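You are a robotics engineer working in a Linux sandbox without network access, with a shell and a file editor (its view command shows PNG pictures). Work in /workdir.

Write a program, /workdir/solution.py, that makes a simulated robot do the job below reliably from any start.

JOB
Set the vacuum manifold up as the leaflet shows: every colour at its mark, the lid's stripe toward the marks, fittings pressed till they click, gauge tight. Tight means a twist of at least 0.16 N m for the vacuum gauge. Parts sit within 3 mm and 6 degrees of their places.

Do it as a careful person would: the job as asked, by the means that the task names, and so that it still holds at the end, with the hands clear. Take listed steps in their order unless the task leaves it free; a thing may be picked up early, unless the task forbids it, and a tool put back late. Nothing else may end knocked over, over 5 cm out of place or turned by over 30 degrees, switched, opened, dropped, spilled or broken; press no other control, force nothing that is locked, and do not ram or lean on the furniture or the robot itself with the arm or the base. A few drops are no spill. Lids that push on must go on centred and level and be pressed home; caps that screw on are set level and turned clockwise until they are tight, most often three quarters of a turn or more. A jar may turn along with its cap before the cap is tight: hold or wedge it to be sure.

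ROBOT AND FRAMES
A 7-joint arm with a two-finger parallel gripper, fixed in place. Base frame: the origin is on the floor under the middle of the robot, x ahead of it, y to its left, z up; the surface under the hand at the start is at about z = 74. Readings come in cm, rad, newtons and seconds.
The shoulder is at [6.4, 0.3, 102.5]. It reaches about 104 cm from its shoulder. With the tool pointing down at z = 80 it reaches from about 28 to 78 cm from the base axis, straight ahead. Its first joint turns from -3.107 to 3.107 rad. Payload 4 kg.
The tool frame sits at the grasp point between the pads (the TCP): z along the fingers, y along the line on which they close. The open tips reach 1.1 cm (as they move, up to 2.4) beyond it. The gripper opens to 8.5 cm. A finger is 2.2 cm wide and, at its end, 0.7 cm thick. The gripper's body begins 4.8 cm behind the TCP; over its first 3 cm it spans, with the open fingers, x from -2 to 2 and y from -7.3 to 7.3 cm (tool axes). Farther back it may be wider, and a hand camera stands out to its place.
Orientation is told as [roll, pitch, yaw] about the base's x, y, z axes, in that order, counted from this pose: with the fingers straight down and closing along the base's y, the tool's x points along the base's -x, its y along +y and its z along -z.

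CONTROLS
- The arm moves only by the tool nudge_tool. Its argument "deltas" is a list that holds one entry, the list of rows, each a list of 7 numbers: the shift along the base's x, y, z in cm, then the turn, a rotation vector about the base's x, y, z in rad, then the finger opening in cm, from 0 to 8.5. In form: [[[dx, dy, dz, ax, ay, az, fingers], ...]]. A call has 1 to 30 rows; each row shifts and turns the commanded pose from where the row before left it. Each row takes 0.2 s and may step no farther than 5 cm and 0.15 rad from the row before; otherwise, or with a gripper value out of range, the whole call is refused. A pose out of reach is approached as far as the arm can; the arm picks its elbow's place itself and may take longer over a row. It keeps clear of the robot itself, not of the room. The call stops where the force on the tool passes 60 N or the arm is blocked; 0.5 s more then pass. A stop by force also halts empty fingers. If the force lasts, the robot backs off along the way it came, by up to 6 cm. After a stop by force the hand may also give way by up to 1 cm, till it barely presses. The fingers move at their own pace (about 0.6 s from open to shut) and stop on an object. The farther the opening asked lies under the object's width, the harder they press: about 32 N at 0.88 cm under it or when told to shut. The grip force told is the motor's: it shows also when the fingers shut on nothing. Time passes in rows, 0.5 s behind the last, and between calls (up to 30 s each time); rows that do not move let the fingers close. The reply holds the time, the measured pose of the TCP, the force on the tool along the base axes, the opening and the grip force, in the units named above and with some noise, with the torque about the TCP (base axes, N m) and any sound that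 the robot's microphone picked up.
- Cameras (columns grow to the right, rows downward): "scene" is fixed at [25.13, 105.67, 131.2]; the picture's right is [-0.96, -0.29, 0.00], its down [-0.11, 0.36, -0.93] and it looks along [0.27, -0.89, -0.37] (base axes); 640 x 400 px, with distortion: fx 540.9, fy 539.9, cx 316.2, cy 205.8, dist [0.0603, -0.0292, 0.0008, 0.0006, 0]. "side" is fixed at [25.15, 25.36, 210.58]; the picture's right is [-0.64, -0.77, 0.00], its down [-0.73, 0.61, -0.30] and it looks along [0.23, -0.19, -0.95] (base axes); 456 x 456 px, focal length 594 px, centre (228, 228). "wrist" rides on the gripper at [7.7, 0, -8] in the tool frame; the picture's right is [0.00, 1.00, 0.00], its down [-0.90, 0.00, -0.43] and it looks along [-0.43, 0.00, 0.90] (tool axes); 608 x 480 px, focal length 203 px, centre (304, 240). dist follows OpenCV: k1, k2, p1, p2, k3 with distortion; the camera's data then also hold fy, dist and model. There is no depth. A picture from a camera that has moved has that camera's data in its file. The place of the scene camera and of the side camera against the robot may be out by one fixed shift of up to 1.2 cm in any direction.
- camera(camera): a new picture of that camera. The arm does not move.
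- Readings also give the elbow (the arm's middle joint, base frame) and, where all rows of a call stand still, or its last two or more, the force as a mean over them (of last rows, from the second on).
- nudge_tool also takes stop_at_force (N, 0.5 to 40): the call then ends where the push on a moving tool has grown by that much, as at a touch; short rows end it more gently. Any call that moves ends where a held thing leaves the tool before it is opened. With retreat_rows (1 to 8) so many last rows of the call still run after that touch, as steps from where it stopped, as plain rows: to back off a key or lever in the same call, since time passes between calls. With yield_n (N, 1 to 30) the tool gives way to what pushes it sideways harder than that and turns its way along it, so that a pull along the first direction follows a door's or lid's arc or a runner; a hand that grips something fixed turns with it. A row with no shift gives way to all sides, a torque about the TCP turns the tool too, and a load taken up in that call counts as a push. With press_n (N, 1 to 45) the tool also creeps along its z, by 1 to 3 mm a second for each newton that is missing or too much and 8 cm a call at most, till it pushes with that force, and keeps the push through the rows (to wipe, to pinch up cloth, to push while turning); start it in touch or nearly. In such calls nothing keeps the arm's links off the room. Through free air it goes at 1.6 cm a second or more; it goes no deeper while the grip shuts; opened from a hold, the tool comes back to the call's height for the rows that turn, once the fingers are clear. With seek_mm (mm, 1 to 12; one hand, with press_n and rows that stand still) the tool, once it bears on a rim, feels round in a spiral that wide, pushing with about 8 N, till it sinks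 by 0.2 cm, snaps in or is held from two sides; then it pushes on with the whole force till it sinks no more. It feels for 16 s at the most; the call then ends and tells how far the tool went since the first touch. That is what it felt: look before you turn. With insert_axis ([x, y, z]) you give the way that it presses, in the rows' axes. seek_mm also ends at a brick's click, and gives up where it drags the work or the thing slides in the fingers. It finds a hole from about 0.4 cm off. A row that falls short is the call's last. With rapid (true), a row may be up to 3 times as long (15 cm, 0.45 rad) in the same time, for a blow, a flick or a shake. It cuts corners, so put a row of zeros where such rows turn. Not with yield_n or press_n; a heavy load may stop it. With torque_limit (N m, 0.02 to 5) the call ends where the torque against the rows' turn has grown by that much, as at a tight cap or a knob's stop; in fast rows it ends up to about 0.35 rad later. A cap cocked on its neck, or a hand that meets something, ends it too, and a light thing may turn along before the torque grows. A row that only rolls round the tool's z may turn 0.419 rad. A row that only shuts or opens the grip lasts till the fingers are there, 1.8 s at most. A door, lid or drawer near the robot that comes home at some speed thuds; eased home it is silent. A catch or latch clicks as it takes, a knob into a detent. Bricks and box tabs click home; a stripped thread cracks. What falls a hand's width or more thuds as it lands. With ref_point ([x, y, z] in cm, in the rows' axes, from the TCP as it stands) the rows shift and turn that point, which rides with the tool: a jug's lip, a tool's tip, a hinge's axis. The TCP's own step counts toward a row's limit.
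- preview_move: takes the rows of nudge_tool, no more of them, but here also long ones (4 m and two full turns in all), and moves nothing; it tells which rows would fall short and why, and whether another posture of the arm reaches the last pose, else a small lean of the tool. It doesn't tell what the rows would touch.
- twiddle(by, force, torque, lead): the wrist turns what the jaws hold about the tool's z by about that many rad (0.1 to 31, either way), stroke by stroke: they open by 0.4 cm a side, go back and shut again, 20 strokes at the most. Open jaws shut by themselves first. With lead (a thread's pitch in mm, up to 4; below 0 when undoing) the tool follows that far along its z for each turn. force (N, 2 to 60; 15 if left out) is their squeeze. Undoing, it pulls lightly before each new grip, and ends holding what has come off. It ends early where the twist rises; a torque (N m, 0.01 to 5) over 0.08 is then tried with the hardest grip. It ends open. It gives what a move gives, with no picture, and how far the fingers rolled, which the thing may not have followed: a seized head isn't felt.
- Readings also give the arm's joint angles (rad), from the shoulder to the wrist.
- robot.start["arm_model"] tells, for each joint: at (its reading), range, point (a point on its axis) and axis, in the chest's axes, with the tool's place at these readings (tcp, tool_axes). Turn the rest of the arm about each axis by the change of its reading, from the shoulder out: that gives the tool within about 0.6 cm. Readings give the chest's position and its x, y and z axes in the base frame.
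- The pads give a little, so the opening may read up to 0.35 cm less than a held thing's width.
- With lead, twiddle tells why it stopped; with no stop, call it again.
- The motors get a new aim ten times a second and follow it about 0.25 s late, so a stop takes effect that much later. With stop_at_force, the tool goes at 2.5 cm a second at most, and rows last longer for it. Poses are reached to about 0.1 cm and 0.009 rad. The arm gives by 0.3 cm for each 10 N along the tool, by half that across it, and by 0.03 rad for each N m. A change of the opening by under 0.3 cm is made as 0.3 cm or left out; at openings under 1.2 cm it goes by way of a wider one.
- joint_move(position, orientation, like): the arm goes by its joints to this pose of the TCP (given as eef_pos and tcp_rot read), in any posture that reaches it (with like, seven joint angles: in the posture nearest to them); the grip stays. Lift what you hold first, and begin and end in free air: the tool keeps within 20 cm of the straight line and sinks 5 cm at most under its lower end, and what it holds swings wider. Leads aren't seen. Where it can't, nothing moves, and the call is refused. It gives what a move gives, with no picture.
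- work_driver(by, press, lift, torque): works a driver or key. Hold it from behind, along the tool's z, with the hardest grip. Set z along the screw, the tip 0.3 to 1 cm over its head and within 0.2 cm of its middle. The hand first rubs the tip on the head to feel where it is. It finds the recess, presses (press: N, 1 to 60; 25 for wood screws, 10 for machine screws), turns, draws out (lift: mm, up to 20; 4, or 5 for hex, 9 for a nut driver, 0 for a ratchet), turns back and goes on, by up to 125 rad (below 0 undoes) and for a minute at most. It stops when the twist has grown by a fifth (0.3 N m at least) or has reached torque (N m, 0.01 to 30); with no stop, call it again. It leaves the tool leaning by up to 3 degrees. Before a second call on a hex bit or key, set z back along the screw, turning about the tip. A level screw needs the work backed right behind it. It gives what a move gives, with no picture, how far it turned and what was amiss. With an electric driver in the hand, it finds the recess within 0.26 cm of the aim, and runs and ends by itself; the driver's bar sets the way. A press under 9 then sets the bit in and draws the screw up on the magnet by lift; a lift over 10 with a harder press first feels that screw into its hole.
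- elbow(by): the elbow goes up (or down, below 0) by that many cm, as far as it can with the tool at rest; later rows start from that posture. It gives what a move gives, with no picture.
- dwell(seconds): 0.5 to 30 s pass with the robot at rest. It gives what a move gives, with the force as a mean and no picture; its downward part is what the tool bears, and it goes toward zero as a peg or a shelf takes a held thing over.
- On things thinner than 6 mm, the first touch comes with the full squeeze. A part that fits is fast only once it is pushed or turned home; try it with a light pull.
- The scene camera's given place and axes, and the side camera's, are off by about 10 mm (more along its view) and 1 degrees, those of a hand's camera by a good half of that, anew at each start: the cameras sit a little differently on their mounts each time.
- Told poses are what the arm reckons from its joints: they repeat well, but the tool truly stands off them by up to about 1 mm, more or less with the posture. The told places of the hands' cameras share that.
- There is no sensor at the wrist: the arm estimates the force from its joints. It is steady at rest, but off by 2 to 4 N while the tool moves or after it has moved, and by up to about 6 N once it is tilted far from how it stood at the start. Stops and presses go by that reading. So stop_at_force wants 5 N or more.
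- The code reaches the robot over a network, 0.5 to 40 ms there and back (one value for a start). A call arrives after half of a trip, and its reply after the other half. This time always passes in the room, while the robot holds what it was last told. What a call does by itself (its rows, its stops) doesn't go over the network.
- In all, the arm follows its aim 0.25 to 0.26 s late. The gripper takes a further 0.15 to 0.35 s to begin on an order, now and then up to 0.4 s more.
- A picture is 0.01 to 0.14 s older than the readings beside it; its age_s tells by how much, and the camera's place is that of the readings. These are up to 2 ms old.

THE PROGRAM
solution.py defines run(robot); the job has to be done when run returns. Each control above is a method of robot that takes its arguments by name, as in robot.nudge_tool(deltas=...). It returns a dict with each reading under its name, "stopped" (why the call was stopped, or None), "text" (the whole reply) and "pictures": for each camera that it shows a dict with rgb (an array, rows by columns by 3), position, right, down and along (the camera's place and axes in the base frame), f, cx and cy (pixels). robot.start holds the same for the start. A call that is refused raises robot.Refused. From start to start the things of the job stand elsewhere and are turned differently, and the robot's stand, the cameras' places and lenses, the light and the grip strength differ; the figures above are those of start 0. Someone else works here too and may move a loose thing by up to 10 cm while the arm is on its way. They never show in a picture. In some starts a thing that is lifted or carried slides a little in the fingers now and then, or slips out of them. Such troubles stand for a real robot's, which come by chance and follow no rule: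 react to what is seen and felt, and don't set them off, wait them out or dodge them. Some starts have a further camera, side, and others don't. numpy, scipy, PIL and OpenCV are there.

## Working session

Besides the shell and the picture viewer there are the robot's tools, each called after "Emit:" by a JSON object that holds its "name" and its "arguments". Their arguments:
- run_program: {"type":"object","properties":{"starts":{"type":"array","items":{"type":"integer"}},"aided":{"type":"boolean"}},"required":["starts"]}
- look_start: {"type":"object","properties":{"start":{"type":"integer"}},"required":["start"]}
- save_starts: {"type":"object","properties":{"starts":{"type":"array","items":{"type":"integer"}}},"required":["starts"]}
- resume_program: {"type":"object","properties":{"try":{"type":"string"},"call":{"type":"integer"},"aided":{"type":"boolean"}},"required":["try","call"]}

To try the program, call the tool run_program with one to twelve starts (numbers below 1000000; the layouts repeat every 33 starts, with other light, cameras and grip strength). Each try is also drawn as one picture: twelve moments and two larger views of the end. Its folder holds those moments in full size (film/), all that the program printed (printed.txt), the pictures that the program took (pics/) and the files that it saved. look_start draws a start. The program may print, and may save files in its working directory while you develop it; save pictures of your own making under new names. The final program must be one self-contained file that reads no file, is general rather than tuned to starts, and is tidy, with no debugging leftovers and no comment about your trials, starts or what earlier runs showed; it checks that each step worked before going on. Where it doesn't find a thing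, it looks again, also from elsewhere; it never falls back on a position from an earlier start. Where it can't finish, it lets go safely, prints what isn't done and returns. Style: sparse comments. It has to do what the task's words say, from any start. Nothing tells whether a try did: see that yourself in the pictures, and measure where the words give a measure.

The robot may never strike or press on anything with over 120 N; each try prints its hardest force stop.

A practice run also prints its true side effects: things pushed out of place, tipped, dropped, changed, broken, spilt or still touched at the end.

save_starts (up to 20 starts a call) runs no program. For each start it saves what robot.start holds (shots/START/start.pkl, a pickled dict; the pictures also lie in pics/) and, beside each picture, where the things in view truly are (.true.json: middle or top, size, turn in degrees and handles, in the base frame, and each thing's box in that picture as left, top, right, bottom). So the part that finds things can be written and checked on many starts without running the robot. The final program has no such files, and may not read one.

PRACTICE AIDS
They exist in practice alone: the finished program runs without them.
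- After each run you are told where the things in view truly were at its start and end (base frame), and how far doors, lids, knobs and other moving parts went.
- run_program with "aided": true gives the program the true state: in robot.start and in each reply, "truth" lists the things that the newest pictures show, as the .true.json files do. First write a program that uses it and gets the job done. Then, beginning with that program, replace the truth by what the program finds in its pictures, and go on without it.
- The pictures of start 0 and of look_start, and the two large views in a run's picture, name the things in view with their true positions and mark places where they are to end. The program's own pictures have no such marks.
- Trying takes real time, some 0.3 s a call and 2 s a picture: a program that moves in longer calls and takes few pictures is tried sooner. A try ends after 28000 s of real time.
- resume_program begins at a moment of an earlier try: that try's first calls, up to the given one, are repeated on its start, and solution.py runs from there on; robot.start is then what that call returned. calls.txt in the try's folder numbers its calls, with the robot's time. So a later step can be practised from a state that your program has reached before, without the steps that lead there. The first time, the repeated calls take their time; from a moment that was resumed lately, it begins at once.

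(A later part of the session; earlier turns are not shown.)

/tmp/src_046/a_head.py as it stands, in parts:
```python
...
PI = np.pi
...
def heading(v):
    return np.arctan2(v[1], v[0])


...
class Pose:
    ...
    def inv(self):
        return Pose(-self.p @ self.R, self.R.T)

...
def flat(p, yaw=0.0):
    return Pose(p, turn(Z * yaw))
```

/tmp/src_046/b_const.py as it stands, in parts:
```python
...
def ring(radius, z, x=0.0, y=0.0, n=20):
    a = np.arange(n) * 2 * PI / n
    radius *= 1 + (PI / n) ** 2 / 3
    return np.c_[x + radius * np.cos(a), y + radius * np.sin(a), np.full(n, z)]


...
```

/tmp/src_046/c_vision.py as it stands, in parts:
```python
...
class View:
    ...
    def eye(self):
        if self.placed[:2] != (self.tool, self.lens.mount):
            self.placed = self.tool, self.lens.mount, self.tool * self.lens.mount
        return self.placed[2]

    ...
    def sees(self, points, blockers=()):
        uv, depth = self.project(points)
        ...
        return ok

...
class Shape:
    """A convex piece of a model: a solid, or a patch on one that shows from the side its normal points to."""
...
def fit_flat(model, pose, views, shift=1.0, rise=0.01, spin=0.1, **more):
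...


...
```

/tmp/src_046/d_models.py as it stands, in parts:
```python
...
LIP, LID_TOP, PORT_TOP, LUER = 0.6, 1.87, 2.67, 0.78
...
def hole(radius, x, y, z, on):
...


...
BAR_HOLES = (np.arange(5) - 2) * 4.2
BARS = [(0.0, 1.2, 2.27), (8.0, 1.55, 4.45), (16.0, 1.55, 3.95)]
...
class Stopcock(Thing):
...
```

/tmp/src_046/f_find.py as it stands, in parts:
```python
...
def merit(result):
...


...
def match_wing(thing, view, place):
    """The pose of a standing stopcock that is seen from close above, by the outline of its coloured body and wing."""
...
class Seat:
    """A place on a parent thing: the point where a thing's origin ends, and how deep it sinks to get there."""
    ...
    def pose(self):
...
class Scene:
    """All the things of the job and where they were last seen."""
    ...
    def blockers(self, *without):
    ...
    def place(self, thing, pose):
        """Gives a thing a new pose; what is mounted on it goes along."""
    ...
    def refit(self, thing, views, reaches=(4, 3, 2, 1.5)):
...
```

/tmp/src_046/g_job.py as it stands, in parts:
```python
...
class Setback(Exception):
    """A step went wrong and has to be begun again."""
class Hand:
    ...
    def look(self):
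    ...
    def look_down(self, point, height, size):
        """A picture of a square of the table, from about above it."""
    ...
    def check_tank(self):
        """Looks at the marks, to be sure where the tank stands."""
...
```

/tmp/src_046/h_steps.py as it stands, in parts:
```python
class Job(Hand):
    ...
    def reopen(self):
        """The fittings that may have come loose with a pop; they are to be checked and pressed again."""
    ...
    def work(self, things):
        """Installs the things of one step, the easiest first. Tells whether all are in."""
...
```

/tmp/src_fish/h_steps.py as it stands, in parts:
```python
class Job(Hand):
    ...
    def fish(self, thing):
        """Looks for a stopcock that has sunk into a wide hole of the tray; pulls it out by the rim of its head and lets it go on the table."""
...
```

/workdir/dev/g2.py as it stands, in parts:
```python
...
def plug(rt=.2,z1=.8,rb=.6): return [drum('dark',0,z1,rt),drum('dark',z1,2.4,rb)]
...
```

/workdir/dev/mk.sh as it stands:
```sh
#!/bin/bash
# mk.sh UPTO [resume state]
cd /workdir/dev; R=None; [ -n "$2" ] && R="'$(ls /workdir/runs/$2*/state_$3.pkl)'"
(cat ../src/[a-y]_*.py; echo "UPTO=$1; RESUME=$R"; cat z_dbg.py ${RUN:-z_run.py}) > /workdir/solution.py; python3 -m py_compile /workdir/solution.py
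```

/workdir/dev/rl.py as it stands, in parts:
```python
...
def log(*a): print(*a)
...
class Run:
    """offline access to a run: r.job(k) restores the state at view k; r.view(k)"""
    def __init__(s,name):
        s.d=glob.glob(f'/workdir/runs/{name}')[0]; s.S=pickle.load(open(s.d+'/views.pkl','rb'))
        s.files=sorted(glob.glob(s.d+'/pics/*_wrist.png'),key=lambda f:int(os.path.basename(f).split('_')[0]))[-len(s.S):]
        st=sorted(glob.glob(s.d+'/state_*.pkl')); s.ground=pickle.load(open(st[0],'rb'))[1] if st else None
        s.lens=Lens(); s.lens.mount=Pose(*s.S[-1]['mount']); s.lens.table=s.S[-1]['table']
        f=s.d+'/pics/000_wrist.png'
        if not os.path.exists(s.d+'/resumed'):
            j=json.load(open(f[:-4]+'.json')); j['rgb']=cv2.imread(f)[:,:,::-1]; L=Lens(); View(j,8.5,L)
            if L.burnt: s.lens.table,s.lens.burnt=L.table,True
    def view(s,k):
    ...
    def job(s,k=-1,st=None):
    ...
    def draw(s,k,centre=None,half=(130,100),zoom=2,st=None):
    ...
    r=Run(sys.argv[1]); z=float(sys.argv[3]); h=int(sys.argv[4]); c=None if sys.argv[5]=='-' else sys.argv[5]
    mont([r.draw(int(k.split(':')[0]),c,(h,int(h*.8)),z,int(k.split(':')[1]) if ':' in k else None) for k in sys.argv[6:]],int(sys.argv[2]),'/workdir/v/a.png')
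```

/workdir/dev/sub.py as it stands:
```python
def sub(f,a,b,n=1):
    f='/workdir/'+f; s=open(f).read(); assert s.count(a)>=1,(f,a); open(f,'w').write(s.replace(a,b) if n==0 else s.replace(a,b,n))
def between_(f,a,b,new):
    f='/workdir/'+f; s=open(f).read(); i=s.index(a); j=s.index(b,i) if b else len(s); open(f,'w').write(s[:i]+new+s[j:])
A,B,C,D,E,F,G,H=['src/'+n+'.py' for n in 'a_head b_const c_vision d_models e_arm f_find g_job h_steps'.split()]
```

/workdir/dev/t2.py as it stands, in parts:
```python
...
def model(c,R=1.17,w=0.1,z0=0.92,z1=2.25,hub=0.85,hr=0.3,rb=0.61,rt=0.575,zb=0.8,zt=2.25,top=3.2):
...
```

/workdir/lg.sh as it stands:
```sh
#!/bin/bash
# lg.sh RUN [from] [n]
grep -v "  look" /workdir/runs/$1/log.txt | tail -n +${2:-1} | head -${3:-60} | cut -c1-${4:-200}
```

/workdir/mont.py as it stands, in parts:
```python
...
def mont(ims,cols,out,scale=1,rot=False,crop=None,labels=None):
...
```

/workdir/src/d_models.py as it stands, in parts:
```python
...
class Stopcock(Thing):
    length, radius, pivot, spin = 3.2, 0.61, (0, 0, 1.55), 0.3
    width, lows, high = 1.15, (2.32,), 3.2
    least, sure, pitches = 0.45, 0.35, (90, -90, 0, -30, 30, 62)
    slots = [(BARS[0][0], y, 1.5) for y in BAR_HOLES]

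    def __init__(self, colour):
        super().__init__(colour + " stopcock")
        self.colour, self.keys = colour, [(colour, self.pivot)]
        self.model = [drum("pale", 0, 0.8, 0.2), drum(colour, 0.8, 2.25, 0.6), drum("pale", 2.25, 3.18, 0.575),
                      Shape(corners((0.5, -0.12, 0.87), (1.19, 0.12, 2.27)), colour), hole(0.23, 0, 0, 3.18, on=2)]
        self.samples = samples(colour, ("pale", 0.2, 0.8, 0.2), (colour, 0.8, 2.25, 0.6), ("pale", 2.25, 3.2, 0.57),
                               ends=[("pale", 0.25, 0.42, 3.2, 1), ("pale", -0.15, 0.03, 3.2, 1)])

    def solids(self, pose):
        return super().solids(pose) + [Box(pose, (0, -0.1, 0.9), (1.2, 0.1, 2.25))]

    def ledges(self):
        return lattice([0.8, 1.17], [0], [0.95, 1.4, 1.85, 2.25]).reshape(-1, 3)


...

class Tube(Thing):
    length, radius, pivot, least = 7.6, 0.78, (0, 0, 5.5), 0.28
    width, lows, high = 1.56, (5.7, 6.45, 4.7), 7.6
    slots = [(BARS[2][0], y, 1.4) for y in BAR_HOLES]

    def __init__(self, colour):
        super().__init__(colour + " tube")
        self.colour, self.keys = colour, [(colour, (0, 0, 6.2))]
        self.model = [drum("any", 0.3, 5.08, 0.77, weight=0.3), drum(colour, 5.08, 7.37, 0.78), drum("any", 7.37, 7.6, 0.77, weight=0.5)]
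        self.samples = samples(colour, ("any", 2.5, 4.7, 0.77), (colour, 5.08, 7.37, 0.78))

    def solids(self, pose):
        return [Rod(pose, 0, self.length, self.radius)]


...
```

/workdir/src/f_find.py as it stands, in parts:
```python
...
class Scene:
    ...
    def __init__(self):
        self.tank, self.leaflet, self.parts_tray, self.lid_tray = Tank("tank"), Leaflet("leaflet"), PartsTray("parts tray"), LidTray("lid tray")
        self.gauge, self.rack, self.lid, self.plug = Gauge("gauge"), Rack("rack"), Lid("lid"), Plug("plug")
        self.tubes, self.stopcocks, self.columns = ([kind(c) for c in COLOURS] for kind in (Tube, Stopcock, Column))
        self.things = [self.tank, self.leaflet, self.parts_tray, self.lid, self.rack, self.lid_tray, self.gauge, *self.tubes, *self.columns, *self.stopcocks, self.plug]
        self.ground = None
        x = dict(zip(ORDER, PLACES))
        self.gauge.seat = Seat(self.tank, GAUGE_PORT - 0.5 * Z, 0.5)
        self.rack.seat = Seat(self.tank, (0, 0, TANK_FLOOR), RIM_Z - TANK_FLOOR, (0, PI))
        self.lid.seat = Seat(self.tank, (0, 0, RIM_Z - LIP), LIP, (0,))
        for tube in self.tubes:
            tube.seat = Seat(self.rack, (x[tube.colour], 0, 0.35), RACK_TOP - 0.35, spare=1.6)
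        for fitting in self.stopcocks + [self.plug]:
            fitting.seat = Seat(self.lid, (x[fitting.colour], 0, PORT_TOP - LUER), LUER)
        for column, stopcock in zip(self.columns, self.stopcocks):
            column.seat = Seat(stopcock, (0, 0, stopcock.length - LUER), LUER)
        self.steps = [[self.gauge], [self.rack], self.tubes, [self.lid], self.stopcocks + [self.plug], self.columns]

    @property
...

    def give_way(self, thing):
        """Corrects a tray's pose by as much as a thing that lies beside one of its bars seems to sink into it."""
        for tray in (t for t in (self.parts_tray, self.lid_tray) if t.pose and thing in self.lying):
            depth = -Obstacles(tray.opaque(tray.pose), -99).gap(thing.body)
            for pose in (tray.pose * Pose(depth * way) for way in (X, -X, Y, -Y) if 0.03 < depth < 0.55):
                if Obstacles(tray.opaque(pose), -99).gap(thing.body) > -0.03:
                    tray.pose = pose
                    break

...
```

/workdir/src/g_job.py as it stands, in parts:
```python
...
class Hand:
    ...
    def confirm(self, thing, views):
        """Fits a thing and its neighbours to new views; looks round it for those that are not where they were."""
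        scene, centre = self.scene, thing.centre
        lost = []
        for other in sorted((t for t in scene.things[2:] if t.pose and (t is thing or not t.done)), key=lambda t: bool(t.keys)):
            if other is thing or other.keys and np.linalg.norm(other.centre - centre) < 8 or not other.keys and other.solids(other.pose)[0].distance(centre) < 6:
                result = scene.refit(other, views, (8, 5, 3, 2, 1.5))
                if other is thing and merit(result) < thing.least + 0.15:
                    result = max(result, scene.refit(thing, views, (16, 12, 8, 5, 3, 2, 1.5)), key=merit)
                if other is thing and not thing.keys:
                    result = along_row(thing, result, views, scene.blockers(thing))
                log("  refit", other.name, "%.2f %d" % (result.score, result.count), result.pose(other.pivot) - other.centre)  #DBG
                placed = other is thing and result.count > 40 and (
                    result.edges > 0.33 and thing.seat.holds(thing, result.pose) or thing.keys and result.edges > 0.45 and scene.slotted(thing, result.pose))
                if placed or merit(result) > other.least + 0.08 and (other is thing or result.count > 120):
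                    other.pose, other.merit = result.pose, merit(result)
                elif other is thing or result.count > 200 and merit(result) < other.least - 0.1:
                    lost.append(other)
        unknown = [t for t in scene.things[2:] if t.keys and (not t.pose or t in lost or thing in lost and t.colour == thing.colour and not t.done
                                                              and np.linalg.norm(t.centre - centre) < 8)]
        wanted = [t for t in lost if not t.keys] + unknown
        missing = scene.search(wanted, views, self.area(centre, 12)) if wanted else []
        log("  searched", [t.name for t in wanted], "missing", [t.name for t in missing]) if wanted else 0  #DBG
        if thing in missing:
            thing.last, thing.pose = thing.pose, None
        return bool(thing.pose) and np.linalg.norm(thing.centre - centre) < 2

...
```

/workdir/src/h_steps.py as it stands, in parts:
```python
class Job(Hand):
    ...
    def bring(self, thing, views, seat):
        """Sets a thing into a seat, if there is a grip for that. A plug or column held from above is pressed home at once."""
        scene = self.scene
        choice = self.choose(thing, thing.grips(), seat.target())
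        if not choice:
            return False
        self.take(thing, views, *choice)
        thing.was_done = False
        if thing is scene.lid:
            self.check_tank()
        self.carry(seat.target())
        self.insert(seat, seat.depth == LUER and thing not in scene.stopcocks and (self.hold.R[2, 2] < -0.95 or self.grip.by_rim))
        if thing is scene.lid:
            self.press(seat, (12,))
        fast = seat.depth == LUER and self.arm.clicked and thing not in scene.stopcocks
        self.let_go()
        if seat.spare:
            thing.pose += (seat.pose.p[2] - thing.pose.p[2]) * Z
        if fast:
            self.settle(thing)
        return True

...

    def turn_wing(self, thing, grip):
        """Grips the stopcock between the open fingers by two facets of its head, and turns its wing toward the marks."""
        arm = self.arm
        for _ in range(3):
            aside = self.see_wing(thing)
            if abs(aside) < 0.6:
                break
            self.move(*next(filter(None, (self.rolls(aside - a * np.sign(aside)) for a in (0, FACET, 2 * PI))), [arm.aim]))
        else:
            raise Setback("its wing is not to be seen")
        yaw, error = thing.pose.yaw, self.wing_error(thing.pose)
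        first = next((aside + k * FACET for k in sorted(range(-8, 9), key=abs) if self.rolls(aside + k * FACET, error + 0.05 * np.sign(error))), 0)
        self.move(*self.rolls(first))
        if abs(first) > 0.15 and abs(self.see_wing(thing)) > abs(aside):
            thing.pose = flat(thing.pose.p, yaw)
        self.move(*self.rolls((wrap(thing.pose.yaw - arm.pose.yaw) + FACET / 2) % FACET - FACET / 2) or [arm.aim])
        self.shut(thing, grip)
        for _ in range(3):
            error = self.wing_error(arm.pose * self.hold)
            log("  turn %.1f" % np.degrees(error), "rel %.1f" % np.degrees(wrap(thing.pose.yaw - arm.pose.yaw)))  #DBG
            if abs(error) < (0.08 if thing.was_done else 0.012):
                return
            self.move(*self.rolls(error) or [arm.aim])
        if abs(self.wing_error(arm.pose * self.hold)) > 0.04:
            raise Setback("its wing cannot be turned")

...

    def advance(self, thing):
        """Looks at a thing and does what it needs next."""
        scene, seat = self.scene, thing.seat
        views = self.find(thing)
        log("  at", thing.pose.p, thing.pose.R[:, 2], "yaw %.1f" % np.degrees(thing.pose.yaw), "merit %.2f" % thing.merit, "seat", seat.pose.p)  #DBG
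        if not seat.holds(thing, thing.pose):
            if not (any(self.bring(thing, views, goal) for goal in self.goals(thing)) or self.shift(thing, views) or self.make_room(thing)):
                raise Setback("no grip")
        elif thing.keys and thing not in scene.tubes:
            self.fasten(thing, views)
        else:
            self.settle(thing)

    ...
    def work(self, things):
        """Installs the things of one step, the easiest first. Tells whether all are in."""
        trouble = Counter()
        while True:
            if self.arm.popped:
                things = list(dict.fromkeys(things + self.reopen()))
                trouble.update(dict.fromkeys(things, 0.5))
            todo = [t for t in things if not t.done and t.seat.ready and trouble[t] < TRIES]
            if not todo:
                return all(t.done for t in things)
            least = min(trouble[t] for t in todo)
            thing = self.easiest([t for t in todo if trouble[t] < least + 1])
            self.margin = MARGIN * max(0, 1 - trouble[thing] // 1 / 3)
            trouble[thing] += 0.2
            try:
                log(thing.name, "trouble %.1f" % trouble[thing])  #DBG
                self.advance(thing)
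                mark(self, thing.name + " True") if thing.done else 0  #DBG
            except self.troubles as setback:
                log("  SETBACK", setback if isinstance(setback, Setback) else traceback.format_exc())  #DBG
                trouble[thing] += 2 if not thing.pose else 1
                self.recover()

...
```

```bash
cd /workdir/dev; python3 - <<'E'
from sub import *
sub(D,'''    slots = [(BARS[0][0], y, 1.5) for y in BAR_HOLES]
''','''    slots = [(BARS[0][0], y, 1.5) for y in BAR_HOLES]
    head = [Shape(ring(0.575, 3.18), "lighter", normal=Z), hole(0.23, 0, 0, 3.18, on=0)]
''')
sub(D,'''class Tube(Thing):''','''class Pair(Column):
    """A column with its stopcock fast on its tip; the wing points along x."""

    below = Pose((0, 0, LUER - Stopcock.length))

    def __init__(self, stopcock):
        super().__init__(stopcock.colour)
        self.name, self.stopcock = stopcock.name + " and column", stopcock
        self.model += [Shape(self.below(shape.points), shape.kind) for shape in stopcock.model[:3]]

    def solids(self, pose):
        return super().solids(pose) + self.stopcock.solids(pose * self.below)

    def top_grips(self):
        return [grip for grip in super().top_grips() if grip.pose.R[0, 0] > 0.85]


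class Tube(Thing):''')
sub(F,'''self.stopcocks + [self.plug], self.columns]
''','''self.stopcocks + [self.plug], self.columns[:]]
''')
sub(F,'''    def give_way(self, thing):''','''    def join(self, stopcock, column):
        """Makes one thing, to go in with the stopcocks, of a stopcock and the column that is fast in it."""
        pair = Pair(stopcock)
        pair.pose = flat(column.pose.p, stopcock.pose.yaw)
        pair.seat = Seat(self.lid, stopcock.seat.point - pair.below.p, LUER, (-PI / 2,))
        self.columns.append(pair)
        for things in (self.things, *self.steps):
            things[:] = [pair if t is stopcock else t for t in things if t is not column]

    def give_way(self, thing):''')
sub(H,'''        thing.was_done = False
        if thing is scene.lid:
            self.check_tank()
''','''        thing.was_done = False
        if thing is scene.lid:
            self.check_tank()
        if isinstance(thing, Pair):
            self.see_held_wing()
''')
sub(H,'''    def turn_wing(self, thing, grip):''','''    def see_held_wing(self):
        """Learns where the wing points of a stopcock that hangs from the held column."""
        now = self.arm.pose * self.hold * Pair.below
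        result = match_wing(self.held.stopcock, self.look(), now.p)
        log("  held wing %.1f (was %.1f) score %.2f" % (np.degrees(result.pose.yaw), np.degrees(now.yaw), result.score), result.pose.p - now.p)  #DBG
        if result.score < 0.5:
            raise Setback("its wing is not to be seen")
        self.hold = self.hold * flat((0, 0, 0), result.pose.yaw - now.yaw)

    def turn_wing(self, thing, grip):''')
sub(H,'''    def advance(self, thing):
        """Looks at a thing and does what it needs next."""
        scene, seat = self.scene, thing.seat
''','''    def fish(self, stopcock):
        """Looks for a stopcock that has sunk into a wide hole of the tray, and presses its column into it as a handle. Tells whether it is there."""
        scene, tray, seat = self.scene, self.scene.parts_tray, stopcock.seat
        views = [self.look_down(tray.pose((x, y, 4)), 16, 8) for x, y in ((9, -4), (12, 4))]
        frame = scene.refit(tray, views).pose
        holes = [frame * Pose((x, y, 1.4)) for x, _, _ in BARS[1:] for y in BAR_HOLES]
        fits = [fit_flat(stopcock.head, hole, views, shift=0.2, rise=0.05, spin=1e-4, blockers=scene.blockers(tray), play=0.3) for hole in holes]
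        best = max(fits, key=merit)
        log("  sunk %.2f" % merit(best), best.pose.p, best.x[:3])  #DBG
        if merit(best) < 0.55:
            return False
        column = next(t for t in scene.columns if t.seat.parent is stopcock)
        # the wing holds the head off the middle of the hole
        tray.pose, stopcock.pose = frame, flat(best.pose.p, heading(-best.x[:2]))
        stopcock.seat, stopcock.done = Seat(tray, frame.inv()(best.pose.p), 0), True
        fast = self.work([column])
        stopcock.seat, stopcock.done = seat, False
        if not fast:
            stopcock.pose = None
            raise Setback("it cannot be got out of the hole")
        scene.join(stopcock, column)
        return True

    def advance(self, thing):
        """Looks at a thing and does what it needs next."""
        scene, seat = self.scene, thing.seat
        last = [t for t in scene.stopcocks if not t.done] == [thing] and scene.plug.done
        if last and not thing.pose and scene.parts_tray.pose and self.fish(thing):
            return
''')
E
cat > t_fish.py <<'E'
from rl import *
r=Run('039_start52'); j=r.job(0); sc=j.scene; tray=sc.parts_tray; s=sc.stopcocks[4]
for ks in ((0,1),):
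    views=[r.view(k) for k in ks]
    f=sc.refit(tray,views); frame=f.pose; print(f.score, f.x)
    holes = [frame * Pose((x, y, 1.4)) for x, _, _ in BARS[1:] for y in BAR_HOLES]
    fits = [fit_flat(s.head, hole, views, shift=0.2, rise=0.05, spin=1e-4, blockers=sc.blockers(tray), play=0.3) for hole in holes]
    for f in fits: print('%.2f'%merit(f), f.pose.p, f.x[:3], np.degrees(heading(-f.x[:2])))
E
cat lib.py | head -30; python3 t_fish.py; ls ../runs/039_start52/pics | sort -n | head -8
```

```text
import sys,glob,pickle,os
sys.path.insert(0,'/workdir')
_ns={}
for _f in sorted(glob.glob('/workdir/src/[a-y]_*.py')):
    exec(compile(open(_f).read(),_f,'exec'),globals())
from mont import mont
np.set_printoptions(precision=3,suppress=True,linewidth=200)
def draw(view,items,centre=None,half=40,zoom=5,blockers=()):
    im=np.clip(view.rgb*255,0,255).astype(np.uint8)[:,:,::-1]
    if centre is None: c=view.centre; 
    else: c=view.project(centre)[0]
    hx,hy=(half,half) if np.isscalar(half) else half
    M=np.array([[zoom,0,zoom*(hx-c[0])],[0,zoom,zoom*(hy-c[1])]],float)
    im=cv2.warpAffine(im,M,(int(2*hx*zoom),int(2*hy*zoom)),flags=cv2.INTER_CUBIC)
    for model,pose in items:
        P,uv,n,o=outline(model,pose,view,1.5,blockers)
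        for u in uv@M[:,:2].T+M[:,2]: cv2.circle(im,(int(round(u[0])),int(round(u[1]))),1 if zoom>2 else 0,(255,0,255),-1)
    return im
from scipy.optimize import least_squares
def hull_dist(view,pts,uv):
    a=view.project(pts)[0]; o=cv2.convexHull(a.astype(np.float32),returnPoints=False).ravel(); a=a[o]
    s=np.roll(a,-1,0)-a; n=np.c_[s[:,1],-s[:,0]]/(np.linalg.norm(s,axis=1)[:,None]+1e-9)
    return (uv@n.T-(a*n).sum(1)).max(1)
def measure(fn,par,inst,sig=(1,1,1,.1,.1,.3),reaches=(5,3,2,2),blockers=(),psig=0.3,quiet=False):
    """inst: list of [pose, views, extra kwargs]"""
    names=list(par); p=np.array([par[k] for k in names],float); p0=p.copy(); sig=np.array(sig,float)
    poses=[i[0] for i in inst]
    for reach in reaches:
        obs=[]
        for j,i in enumerate(inst):
823_wrist.json
823_wrist.png
825_wrist.json
825_wrist.png
828_wrist.json
828_wrist.png
838_wrist.json
838_wrist.pngTraceback (most recent call last):
  File "/workdir/dev/t_fish.py", line 2, in <module>
    r=Run('039_start52'); j=r.job(0); sc=j.scene; tray=sc.parts_tray; s=sc.stopcocks[4]
  File "/workdir/dev/rl.py", line 16, in __init__
    j=json.load(open(f[:-4]+'.json')); j['rgb']=cv2.imread(f)[:,:,::-1]; L=Lens(); View(j,8.5,L)
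                ~~~~^^^^^^^^^^^^^^^^
FileNotFoundError: [Errno 2] No such file or directory: '/workdir/runs/039_start52/pics/000_wrist.json'
```

```bash
cd /workdir/dev; sed -i "s|if not os.path.exists(s.d+'/resumed'):|if os.path.exists(f):|" rl.py; python3 t_fish.py
```

```text
0.7337755267321442 [-0.02 -0.11 -0.01  0.    0.   -0.    0.33 -0.41 -0.1  -0.78 -0.  ]
0.04 [63.77  7.06 75.39] [-0.06 -0.05  0.  ] 37.42685477229541
0.06 [63.6  11.33 75.39] [-0.22  0.03  0.  ] -6.906077094378195
0.88 [63.96 15.31 75.38] [ 0.16 -0.2  -0.  ] 129.01788850378028
0.04 [63.72 19.72 75.39] [-0.07  0.01  0.  ] -8.260918430034058
0.15 [63.78 24.   75.39] [0.01 0.09 0.  ] -97.22101250438791
0.07 [71.97  7.2  75.39] [0.13 0.06 0.  ] -155.3990813090257
0.05 [71.97 11.29 75.39] [ 0.16 -0.05  0.  ] 163.6034323445118
0.04 [71.81 15.55 75.39] [ 0.01  0.01 -0.  ] -123.00698389318534
0.08 [71.83 19.72 75.39] [ 0.04 -0.02  0.  ] 154.44125877509953
0.09 [71.76 23.9  75.38] [-0.01 -0.04 -0.  ] 72.4850835837841
```

```bash
cd /workdir/dev; python3 - <<'E'
from sub import *
sub(H,'''                things = list(dict.fromkeys(things + self.reopen()))
''','''                things += [t for t in self.reopen() if t not in things]
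''')
E
./mk.sh 56 036_start52 770
```

```text
(no output)
```

Emit:
{"name": "resume_program", "arguments": {"try": "036_start52", "call": 770}}

```text
start 52: the program ran to its end; ended at 2150 s after 497 calls; force stops 0; side effects: none; picture: runs/047_start52/film.png
truly, at the start (base frame, cm): manifold tank middle [71.3, -13.9, 79.1], turned -91.0 degrees; collection rack middle [75.7, -46.2, 79.0], turned 76.0 degrees; manifold lid middle [64.7, -46.0, 76.4], turned -96.0 degrees; red collection tube middle [71.7, 19.7, 79.2], turned -90.0 degrees; yellow collection tube middle [71.7, 7.1, 79.2], turned -90.0 degrees; green collection tube middle [71.7, 15.5, 79.2], turned -90.0 degrees; blue collection tube middle [71.7, 23.9, 79.2], turned -90.0 degrees; purple collection tube middle [71.7, 11.3, 79.2], turned -90.0 degrees; red stopcock middle [51.9, 26.0, 75.6], turned 156.0 degrees; red filter column middle [52.2, 11.5, 75.9], turned -23.0 degrees; yellow stopcock middle [67.3, 19.3, 75.6], turned -127.0 degrees; yellow filter column middle [58.9, 15.7, 75.9], turned 11.0 degrees; green stopcock middle [48.8, 23.5, 74.6], turned 38.0 degrees; green filter column middle [59.9, 23.1, 75.9], turned 171.0 degrees; blanking plug middle [49.4, -20.7, 74.6], turned 141.0 degrees; blue stopcock middle [45.8, 17.6, 74.5], turned -179.0 degrees
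truly, at the end (base frame, cm): manifold tank middle [71.3, -13.9, 79.1], turned -91.0 degrees; collection rack middle [71.8, -10.7, 79.3], turned 89.0 degrees; manifold lid middle [71.6, -10.7, 84.9], turned -91.0 degrees; red collection tube middle [72.0, -2.5, 79.5], turned 134.0 degrees; yellow collection tube middle [71.9, -5.7, 79.5], turned 119.0 degrees; green collection tube middle [71.8, -9.1, 79.5], turned -1.0 degrees; blue collection tube middle [71.8, -15.7, 79.5], turned 104.0 degrees; purple collection tube middle [71.6, -19.0, 79.5], turned -46.0 degrees; red stopcock middle [71.4, -2.5, 87.1], turned -91.0 degrees; red filter column middle [71.7, -2.5, 91.4], turned 26.0 degrees; yellow stopcock middle [71.3, -5.8, 87.1], turned -92.0 degrees; yellow filter column middle [71.6, -5.8, 91.4], turned 55.0 degrees; green stopcock middle [71.3, -9.1, 87.1], turned -93.0 degrees; green filter column middle [71.6, -9.1, 91.4], turned 16.0 degrees; blanking plug middle [71.6, -12.4, 86.7], turned 130.0 degrees; blue stopcock middle [71.2, -15.7, 87.1], turned -91.0 degrees
The manifold is set up.
```

```bash
cd /workdir; ./lg.sh 047_start52 1 110 190
```

```text
 770     0 purple stopcock trouble 0.2
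 776  1324   sunk 0.89 [63.96 15.34 75.38] [ 0.15 -0.19 -0.01]
 776  1324 purple column trouble 0.2
 780  1330   refit parts tray 0.59 262 [-0.09 -0.01 -0.  ]
 780  1330   refit red column 0.68 349 [-0.06  0.07  0.  ]
 780  1330   refit purple column 0.69 378 [-0.13 -0.07  0.  ]
 780  1330   at [47.17  9.02 74.7 ] [0.18 0.98 0.04] yaw -9.6 merit 0.69 seat [63.96 15.34 77.8 ]
 780  1330   grip cost 0.72 open 2.60 lean 63 [-0.37 -1.49  5.39] axis [-0.42 -0.   -0.91] tried 1
 784  1337   last look 0.66 144 aside 0.16, all 0.68 [-0.02 -0.02  0.  ]
 787  1340   at grip [-0.03 -0.02 -0.03] [ 1.1  1.7 -0.5] None
 788  1341   shut 1.44 of 1.50 41.8 [ 0.8  1.8 -1.2] None
 791  1343   hold firm 0.48 83 [ 0.05  0.02  0.   -0.   -0.    0.   -0.    0.   -0.    0.15] slid 0.55 [ 0.12  0.03  0.01 -0.    0.14  0.   -0.    0.   -0.   -0.34]
 794  1356   hold firm 0.25 77 [ 0.05 -0.05  0.    0.   -0.   -0.   -0.   -0.   -0.   -0.19] slid 0.19 [ 0.21 -0.05  0.03  0.01 -0.06 -0.   -0.   -0.    0.   -0.26]
 794  1356   sight parts tray 0.73 611 [ 0.12  0.01 -0.09  0.23]
 794  1356   hover error [ 0.31  0.54 -1.3  -0.    0.01  0.  ]
 796  1358   hold firm 0.27 76 [ 0.    0.    0.   -0.   -0.    0.   -0.    0.    0.   -0.31] slid 0.33 [ 0.02  0.03  0.02 -0.    0.05  0.   -0.    0.    0.   -0.37]
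 796  1358   sight parts tray 0.73 584 [ 0.12  0.03 -0.11  0.23]
 796  1358   hover error [-0.02 -0.05  0.03  0.   -0.   -0.  ]
 798  1359   over [0.01 0.06 3.46] tilt [0.  0.2] F [-1.   1.6  1.4]
 799  1362   lowered [-0.15 -0.02  1.7 ] tilt [0.2 0.3] F [ 1.1 -0.4  1. ] True
 800  1382   push 6 {'seek_mm': 2.0} {'stopped': None, 'the tool went since the first touch': [-0.31, 0.57, -0.05]}
 800  1382   sought [-0.4   0.51  0.3 ] tilt [-0.5 -0. ] F [ 0.4 -1.4  7.2]
 804  1387 purple column trouble 0.4
 810  1401   refit parts tray 0.69 1267 [ 0.05  0.47 -0.01]
 810  1401   refit purple column 0.71 321 [ 0.2   0.08 -0.04]
 810  1401   at [63.64  7.72 75.35] [-0.  0.  1.] yaw -77.1 merit 0.71 seat [63.96 15.34 77.8 ]
 810  1401   grip cost 0.00 open 3.00 lean 0 [0.   0.   7.84] axis [ 0.  0. -1.] tried 1
 814  1409   last look 0.57 88 aside 0.01, all 0.65 [-0.    0.    0.01]
 817  1412   at grip [0.   0.02 0.03] [ 1.1  2.2 -0.2] None
 818  1414   shut 1.88 of 1.90 40.3 [0.3 1.7 1.1] None
 821  1416   hold firm 0.44 101 [-0.01  0.03 -0.   -0.02  0.01  0.   -0.    0.    0.   -0.14] slid 0.44 [-0.01  0.03  0.   -0.03  0.01  0.   -0.    0.   -0.   -0.13]
 823  1419   hold firm 0.50 102 [ 0.01  0.   -0.    0.    0.01  0.   -0.    0.   -0.   -0.16] slid 0.36 [ 0.02 -0.08 -0.02  0.06  0.05 -0.   -0.   -0.   -0.    0.41]
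 823  1419   sight parts tray 0.84 608 [-0.11  0.02 -0.05  0.05]
 823  1419   hover error [-0.05  0.04 -1.    0.01 -0.    0.  ]
 825  1421   over [-0.06  0.02  1.3 ] tilt [-0.1  0.3] F [0.1 1.5 1.4]
 826  1423   tap [-0.02 -0.01  0.72] tilt [-0.1  0.2] F [0.5 2.5 0.6] True
 829  1428   tap [ 0.1  -0.13  0.74] tilt [-0.1  0.2] F [0.7 0.8 1.4] True
 832  1432   tap [-0.14 -0.01  0.73] tilt [-0.1  0.4] F [0.3 1.9 2.2] True
 835  1436   tap [0.05 0.06 0.72] tilt [-0.1  0.4] F [-0.8  2.2  2.1] True
 838  1440   tap [-0.09  0.09  0.73] tilt [-0.5  0.1] F [0.  1.1 1. ] True
 841  1446   tap [ 0.49 -0.5   0.73] tilt [0.2 0.2] F [-0.3  0.7  2. ] True
 844  1452   tap [ 0.52  0.39 -0.06] tilt [-0.   0.5] F [-0.3  1.8  1.5] True
 847  1457   tap [-0.51  0.17  0.66] tilt [-0.5  0.4] F [-0.3  0.9  0.1] True
 850  1462   tap [-0.02 -0.13  0.72] tilt [-0.1 -0. ] F [0.3 1.2 0.7] True
 853  1466   tap [-0.05 -0.34  0.72] tilt [-0.5  0.3] F [0.7 1.4 1. ] True
 856  1471   tap [-0.11 -0.25  0.73] tilt [-0.3 -0. ] F [0.2 1.3 2.3] True
 859  1476   tap [ 0.56 -0.28  0.73] tilt [0.  0.3] F [0.6 1.5 2.7] True
 862  1480   tap [-0.05 -0.14  0.73] tilt [0.1 0.3] F [-0.5  1.9  1.9] True
 865  1484   tap [-0.   -0.16  0.72] tilt [-0.2  0.7] F [0.  0.2 1.8] True
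 868  1489   tap [ 0.18 -0.84  0.73] tilt [0.  0.3] F [0.5 1.  2.6] True
 871  1494   tap [ 0.06 -0.34  0.74] tilt [-0.2  0. ] F [0.  0.4 2.4] True
 874  1498   tap [ 0.1  -0.16  0.75] tilt [-0.2  0.7] F [-0.4  2.5  1.5] True
 877  1504   tap [ 0.22 -0.31  0.05] tilt [-0.1  0.3] F [-0.1  1.   1.2] True
 878  1506   push 15 {} {'stopped': None}
 878  1506   pressed 15 [ 0.22 -0.43 -0.05] tilt [-0.2  0.1] F [-2.5  0.  15. ]
 879  1508   HEARD snap
 879  1508   push 24 {} {'stopped': None, 'heard': 'snap'}
 879  1508   pressed 24 [ 0.04 -0.73 -0.19] tilt [-0.8  0.1] F [-2.1  1.  23.6]
 880  1510   push 4.4 {} {'stopped': None}
 880  1510   eased [ 0.07 -0.53 -0.14] tilt [-0.7  0.1] F [2.3 3.1 4.8]
 884  1514 MARK purple column True real 1171
 884  1514 purple stopcock and column trouble 0.2
 889  1518   refit purple stopcock and column 0.54 306 [0.01 0.43 0.06]
 889  1518   at [63.97 15.76 77.8 ] [0. 0. 1.] yaw 129.0 merit 0.54 seat [ 71.5  -19.06  87.91]
 889  1518   grip cost 1.05 open 3.00 lean 10 [ 0.14 -0.08  7.82] axis [-0.17  0.   -0.98] tried 1
 893  1527   last look 0.49 109 aside 0.09, all 0.49 [-0.    0.04 -0.04]
 896  1530   at grip [0.05 0.03 0.  ] [-0.2  2.8  1.7] None
 897  1531   shut 1.88 of 1.90 40.0 [0.1 2.7 1.9] None
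 900  1533   hold firm 0.50 139 [ 0.05 -0.01 -0.    0.02  0.01 -0.    0.   -0.   -0.   -0.11] slid 0.52 [ 0.06 -0.   -0.    0.02  0.01 -0.    0.   -0.   -0.   -0.19]
 901  1533   held wing 131.1 (was 128.8) score 0.96 [ 0.02 -0.14  0.  ]
 903  1538   hold firm 0.53 138 [ 0.01 -0.01 -0.    0.    0.   -0.    0.   -0.   -0.   -0.16] slid 0.55 [ 0.04 -0.    0.01  0.    0.    0.   -0.   -0.   -0.   -0.34]
 903  1538   sight tank 0.81 304 [ 0.02  0.01 -0.01 -0.03]
 903  1538   sight lid 0.78 461 [ 0.03 -0.    0.05  0.02]
 903  1538   hover error [ 0.09  0.17 -1.12  0.    0.   -0.  ]
 905  1541   over [ 0.01 -0.04  1.19] tilt [-0.1  0.1] F [0.  2.  1.5]
 906  1545   tap [-0.   -0.02  0.05] tilt [-0.1  0.1] F [1.5 0.8 2.2] True
 909  1549   tap [-0.21 -0.24  0.72] tilt [0.  0.1] F [0.1 0.9 2.6] True
 912  1554   tap [0.01 0.03 0.07] tilt [0.  0.1] F [0.6 1.4 2.7] True
 913  1556   push 15 {} {'stopped': None}
 913  1556   pressed 15 [0.04 0.18 0.03] tilt [-0.4  0.2] F [-1.1  1.3 14.4]
 914  1558   HEARD snap
 914  1558   push 24 {} {'stopped': None, 'heard': 'snap'}
 914  1558   pressed 24 [ 0.11  0.32 -0.09] tilt [-1.2  0.4] F [-0.5  1.  23.1]
 915  1560   push 4.5 {} {'stopped': None}
 915  1560   eased [-0.01  0.12 -0.07] tilt [-0.4  0.1] F [1.1 1.4 4.7]
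 919  1564 MARK purple stopcock and column True real 1220
 919  1564 red column trouble 0.2
 924  1572   refit parts tray 0.64 906 [-0.17  0.01  0.  ]
 924  1572   refit red column 0.80 388 [-0.03  0.41  0.  ]
 924  1572   refit yellow column 0.77 268 [-0.17  0.5   0.  ]
 924  1572   at [51.33  8.48 75.75] [0.27 0.96 0.04] yaw -15.2 merit 0.80 seat [71.66 -2.56 87.86]
 924  1572   grip cost 1.43 open 1.85 lean 38 [-1.04 -1.84  4.66] axis [ 0.8  0.  -0.6] tried 1
 928  1577   last look 0.76 141 aside 0.03, all 0.83 [-0.02  0.01  0.  ]
 930  1580   at grip [-0.02 -0.05 -0.01] [-0.3  1.5  0.2] None
 931  1582   shut 1.48 of 1.50 40.4 [ 0.8  2.  -0.5] None
 934  1584   hold firm 0.89 107 [ 0.01 -0.    0.   -0.   -0.01 -0.   -0.    0.    0.   -0.39] slid 0.89 [-0.01 -0.01  0.02 -0.   -0.02 -0.   -0.   -0.    0.   -0.32]
 936  1589   hold firm 0.73 108 [ 0.   -0.01  0.   -0.   -0.   -0.   -0.    0.    0.   -0.2 ] slid 0.74 [-0.01 -0.    0.01 -0.   -0.01 -0.   -0.    0.    0.   -0.2 ]
 936  1589   sight parts tray 0.79 319 [ 0.02 -0.01 -0.07 -0.11]
 936  1589   hover error [ 0.11 -0.06 -1.08  0.01 -0.    0.  ]
 938  1591   over [-0.09  0.04  3.46] tilt [ 0.2 -0.2] F [-0.1  0.8  0.8]
 939  1593   lowered [-0.04 -0.02  1.37] tilt [ 0.2 -0.2] F [ 2.  -1.   1.4] False
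 941  1596   down [0.   0.07 0.89] tilt [-0.  -0.3] F [ 0.8 -0.5  1. ] True
 945  1600 red column trouble 0.4
 950  1608   refit parts tray 0.78 1260 [ 0.05  0.01 -0.  ]
 950  1608   refit red column 0.80 272 [-0.04  0.01  0.03]
 950  1608   at [63.85  7.62 75.41] [-0.05  0.01  1.  ] yaw -89.7 merit 0.80 seat [71.66 -2.56 87.86]
 950  1608   grip cost 0.00 open 3.00 lean 3 [0.   0.   7.84] axis [ 0.  0. -1.] tried 1
 954  1613   last look 0.66 86 aside 0.04, all 0.79 [-0.01  0.01  0.01]
 957  1616   at grip [ 0.03 -0.02  0.01] [-0.7  2.8  0.9] None
 958  1617   shut 1.84 of 1.90 40.8 [0.5 2.1 0.5] None
```

View /workdir/runs/047_start52/film.png

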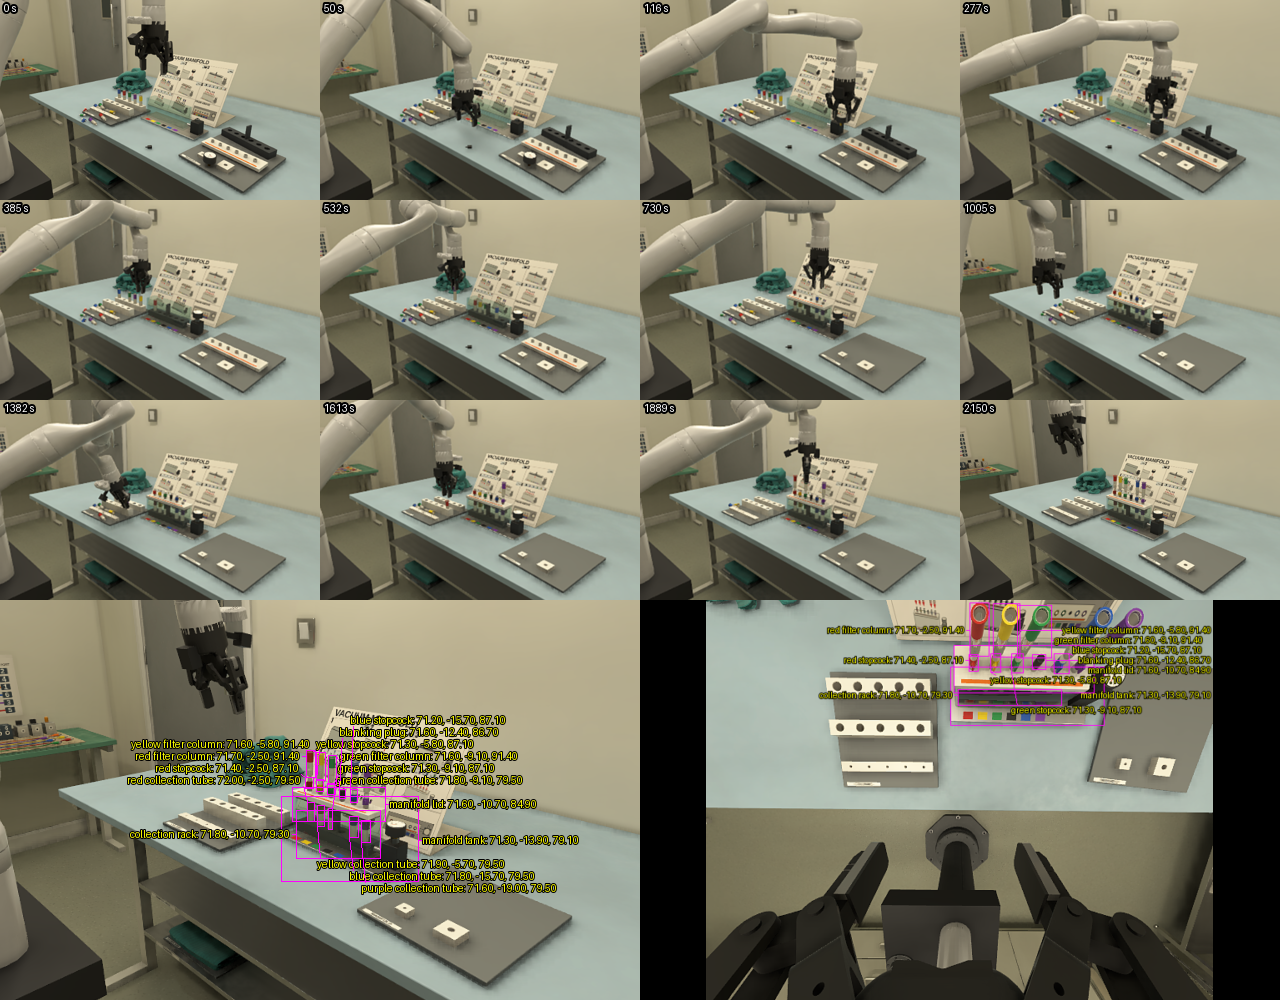

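```bash
cd /workdir/dev; python3 - <<'E'
from sub import *
sub(G,'''                    other.pose, other.merit = result.pose, merit(result)
''','''                    scene.place(other, result.pose)
''')
E
grep -n "\.merit" ../src/*.py z_dbg.py | cut -c1-170
grep -n "column trouble\|MARK\|  look" ../runs/047_start52/log.txt | sed -n 1,80p | awk '{printf "%s | ", substr($0,index($0,$3))}'; echo
cat > t_p.py <<'E'
from rl import *
r=Run('047_start52'); sc=Scene(); c=np.array([71.5,-17.5,87]); ims=[]
for k in range(18,len(r.S)):
    v=r.view(k)
    if v.sees(c[None])[0] and np.linalg.norm(v.eye.p-c)<26:
        im=draw(v,[],c,45,4); cv2.putText(im,str(k),(4,18),0,0.6,(0,0,255),2); ims.append(im)
mont(ims[:6],3,'/workdir/v/a.png')
E
python3 t_p.py
```

```text
../src/d_models.py:135:        self.name, self.pose, self.merit, self.seat, self.done, self.was_done = name, None, 0.0, None, False, False
../src/f_find.py:450:                thing.pose, thing.merit = result.pose, merit(result)
../src/h_steps.py:361:        log("  at", thing.pose.p, thing.pose.R[:, 2], "yaw %.1f" % np.degrees(thing.pose.yaw), "merit %.2f" % thing.merit, "seat", seat.pose.p)  #DB
z_dbg.py:18:    return dict(calls=_S["calls"], truth=_S.get("truth"), mount=P(job.lens.mount), table=job.lens.table, burnt=job.lens.burnt, things={t.name: (P(t.pose), t.m
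z_dbg.py:25:        p, t.merit, t.done = d["things"][t.name]; t.pose = P(p)
1322   look 0 | 1324   look 1 | 1324 purple column trouble 0.2 | 1328   look 2 | 1330   look 3 | 1337   look 4 | 1343   look 5 | 1356   look 6 | 1358   look 7 | 1387 purple column trouble 0.4 | 1400   look 8 | 1401   look 9 | 1409   look 10 | 1416   look 11 | 1419   look 12 | 1514 MARK purple column True real 1171 | 1514 purple stopcock and column trouble 0.2 | 1517   look 13 | 1518   look 14 | 1527   look 15 | 1533   look 16 | 1533   look 17 | 1538   look 18 | 1564 MARK purple stopcock and column True real 1220 | 1564 red column trouble 0.2 | 1569   look 19 | 1572   look 20 | 1577   look 21 | 1584   look 22 | 1589   look 23 | 1600 red column trouble 0.4 | 1606   look 24 | 1608   look 25 | 1613   look 26 | 1619   look 27 | 1625   look 28 | 1650 MARK red column True real 1290 | 1650 yellow column trouble 0.2 | 1663   look 29 | 1664   look 30 | 1713 yellow column trouble 0.4 | 1717   look 31 | 1718   look 32 | 1720   look 33 | look 34 | look 35 | look 36 | look 37 | look 38 | look 39 | look 40 | green column trouble 0.2 | look 41 | look 42 | look 43 | look 44 | look 45 | look 46 | look 47 | green column trouble 0.4 | look 48 | look 49 | look 50 | look 51 | look 52 | MARK green column True real 1523 | blue column trouble 0.2 | look 53 | look 54 | look 55 | yellow column trouble 0.6 | look 56 | look 57 | look 58 | look 59 | look 60 | look 61 | yellow column trouble 0.8 | look 62 | look 63 | 
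```

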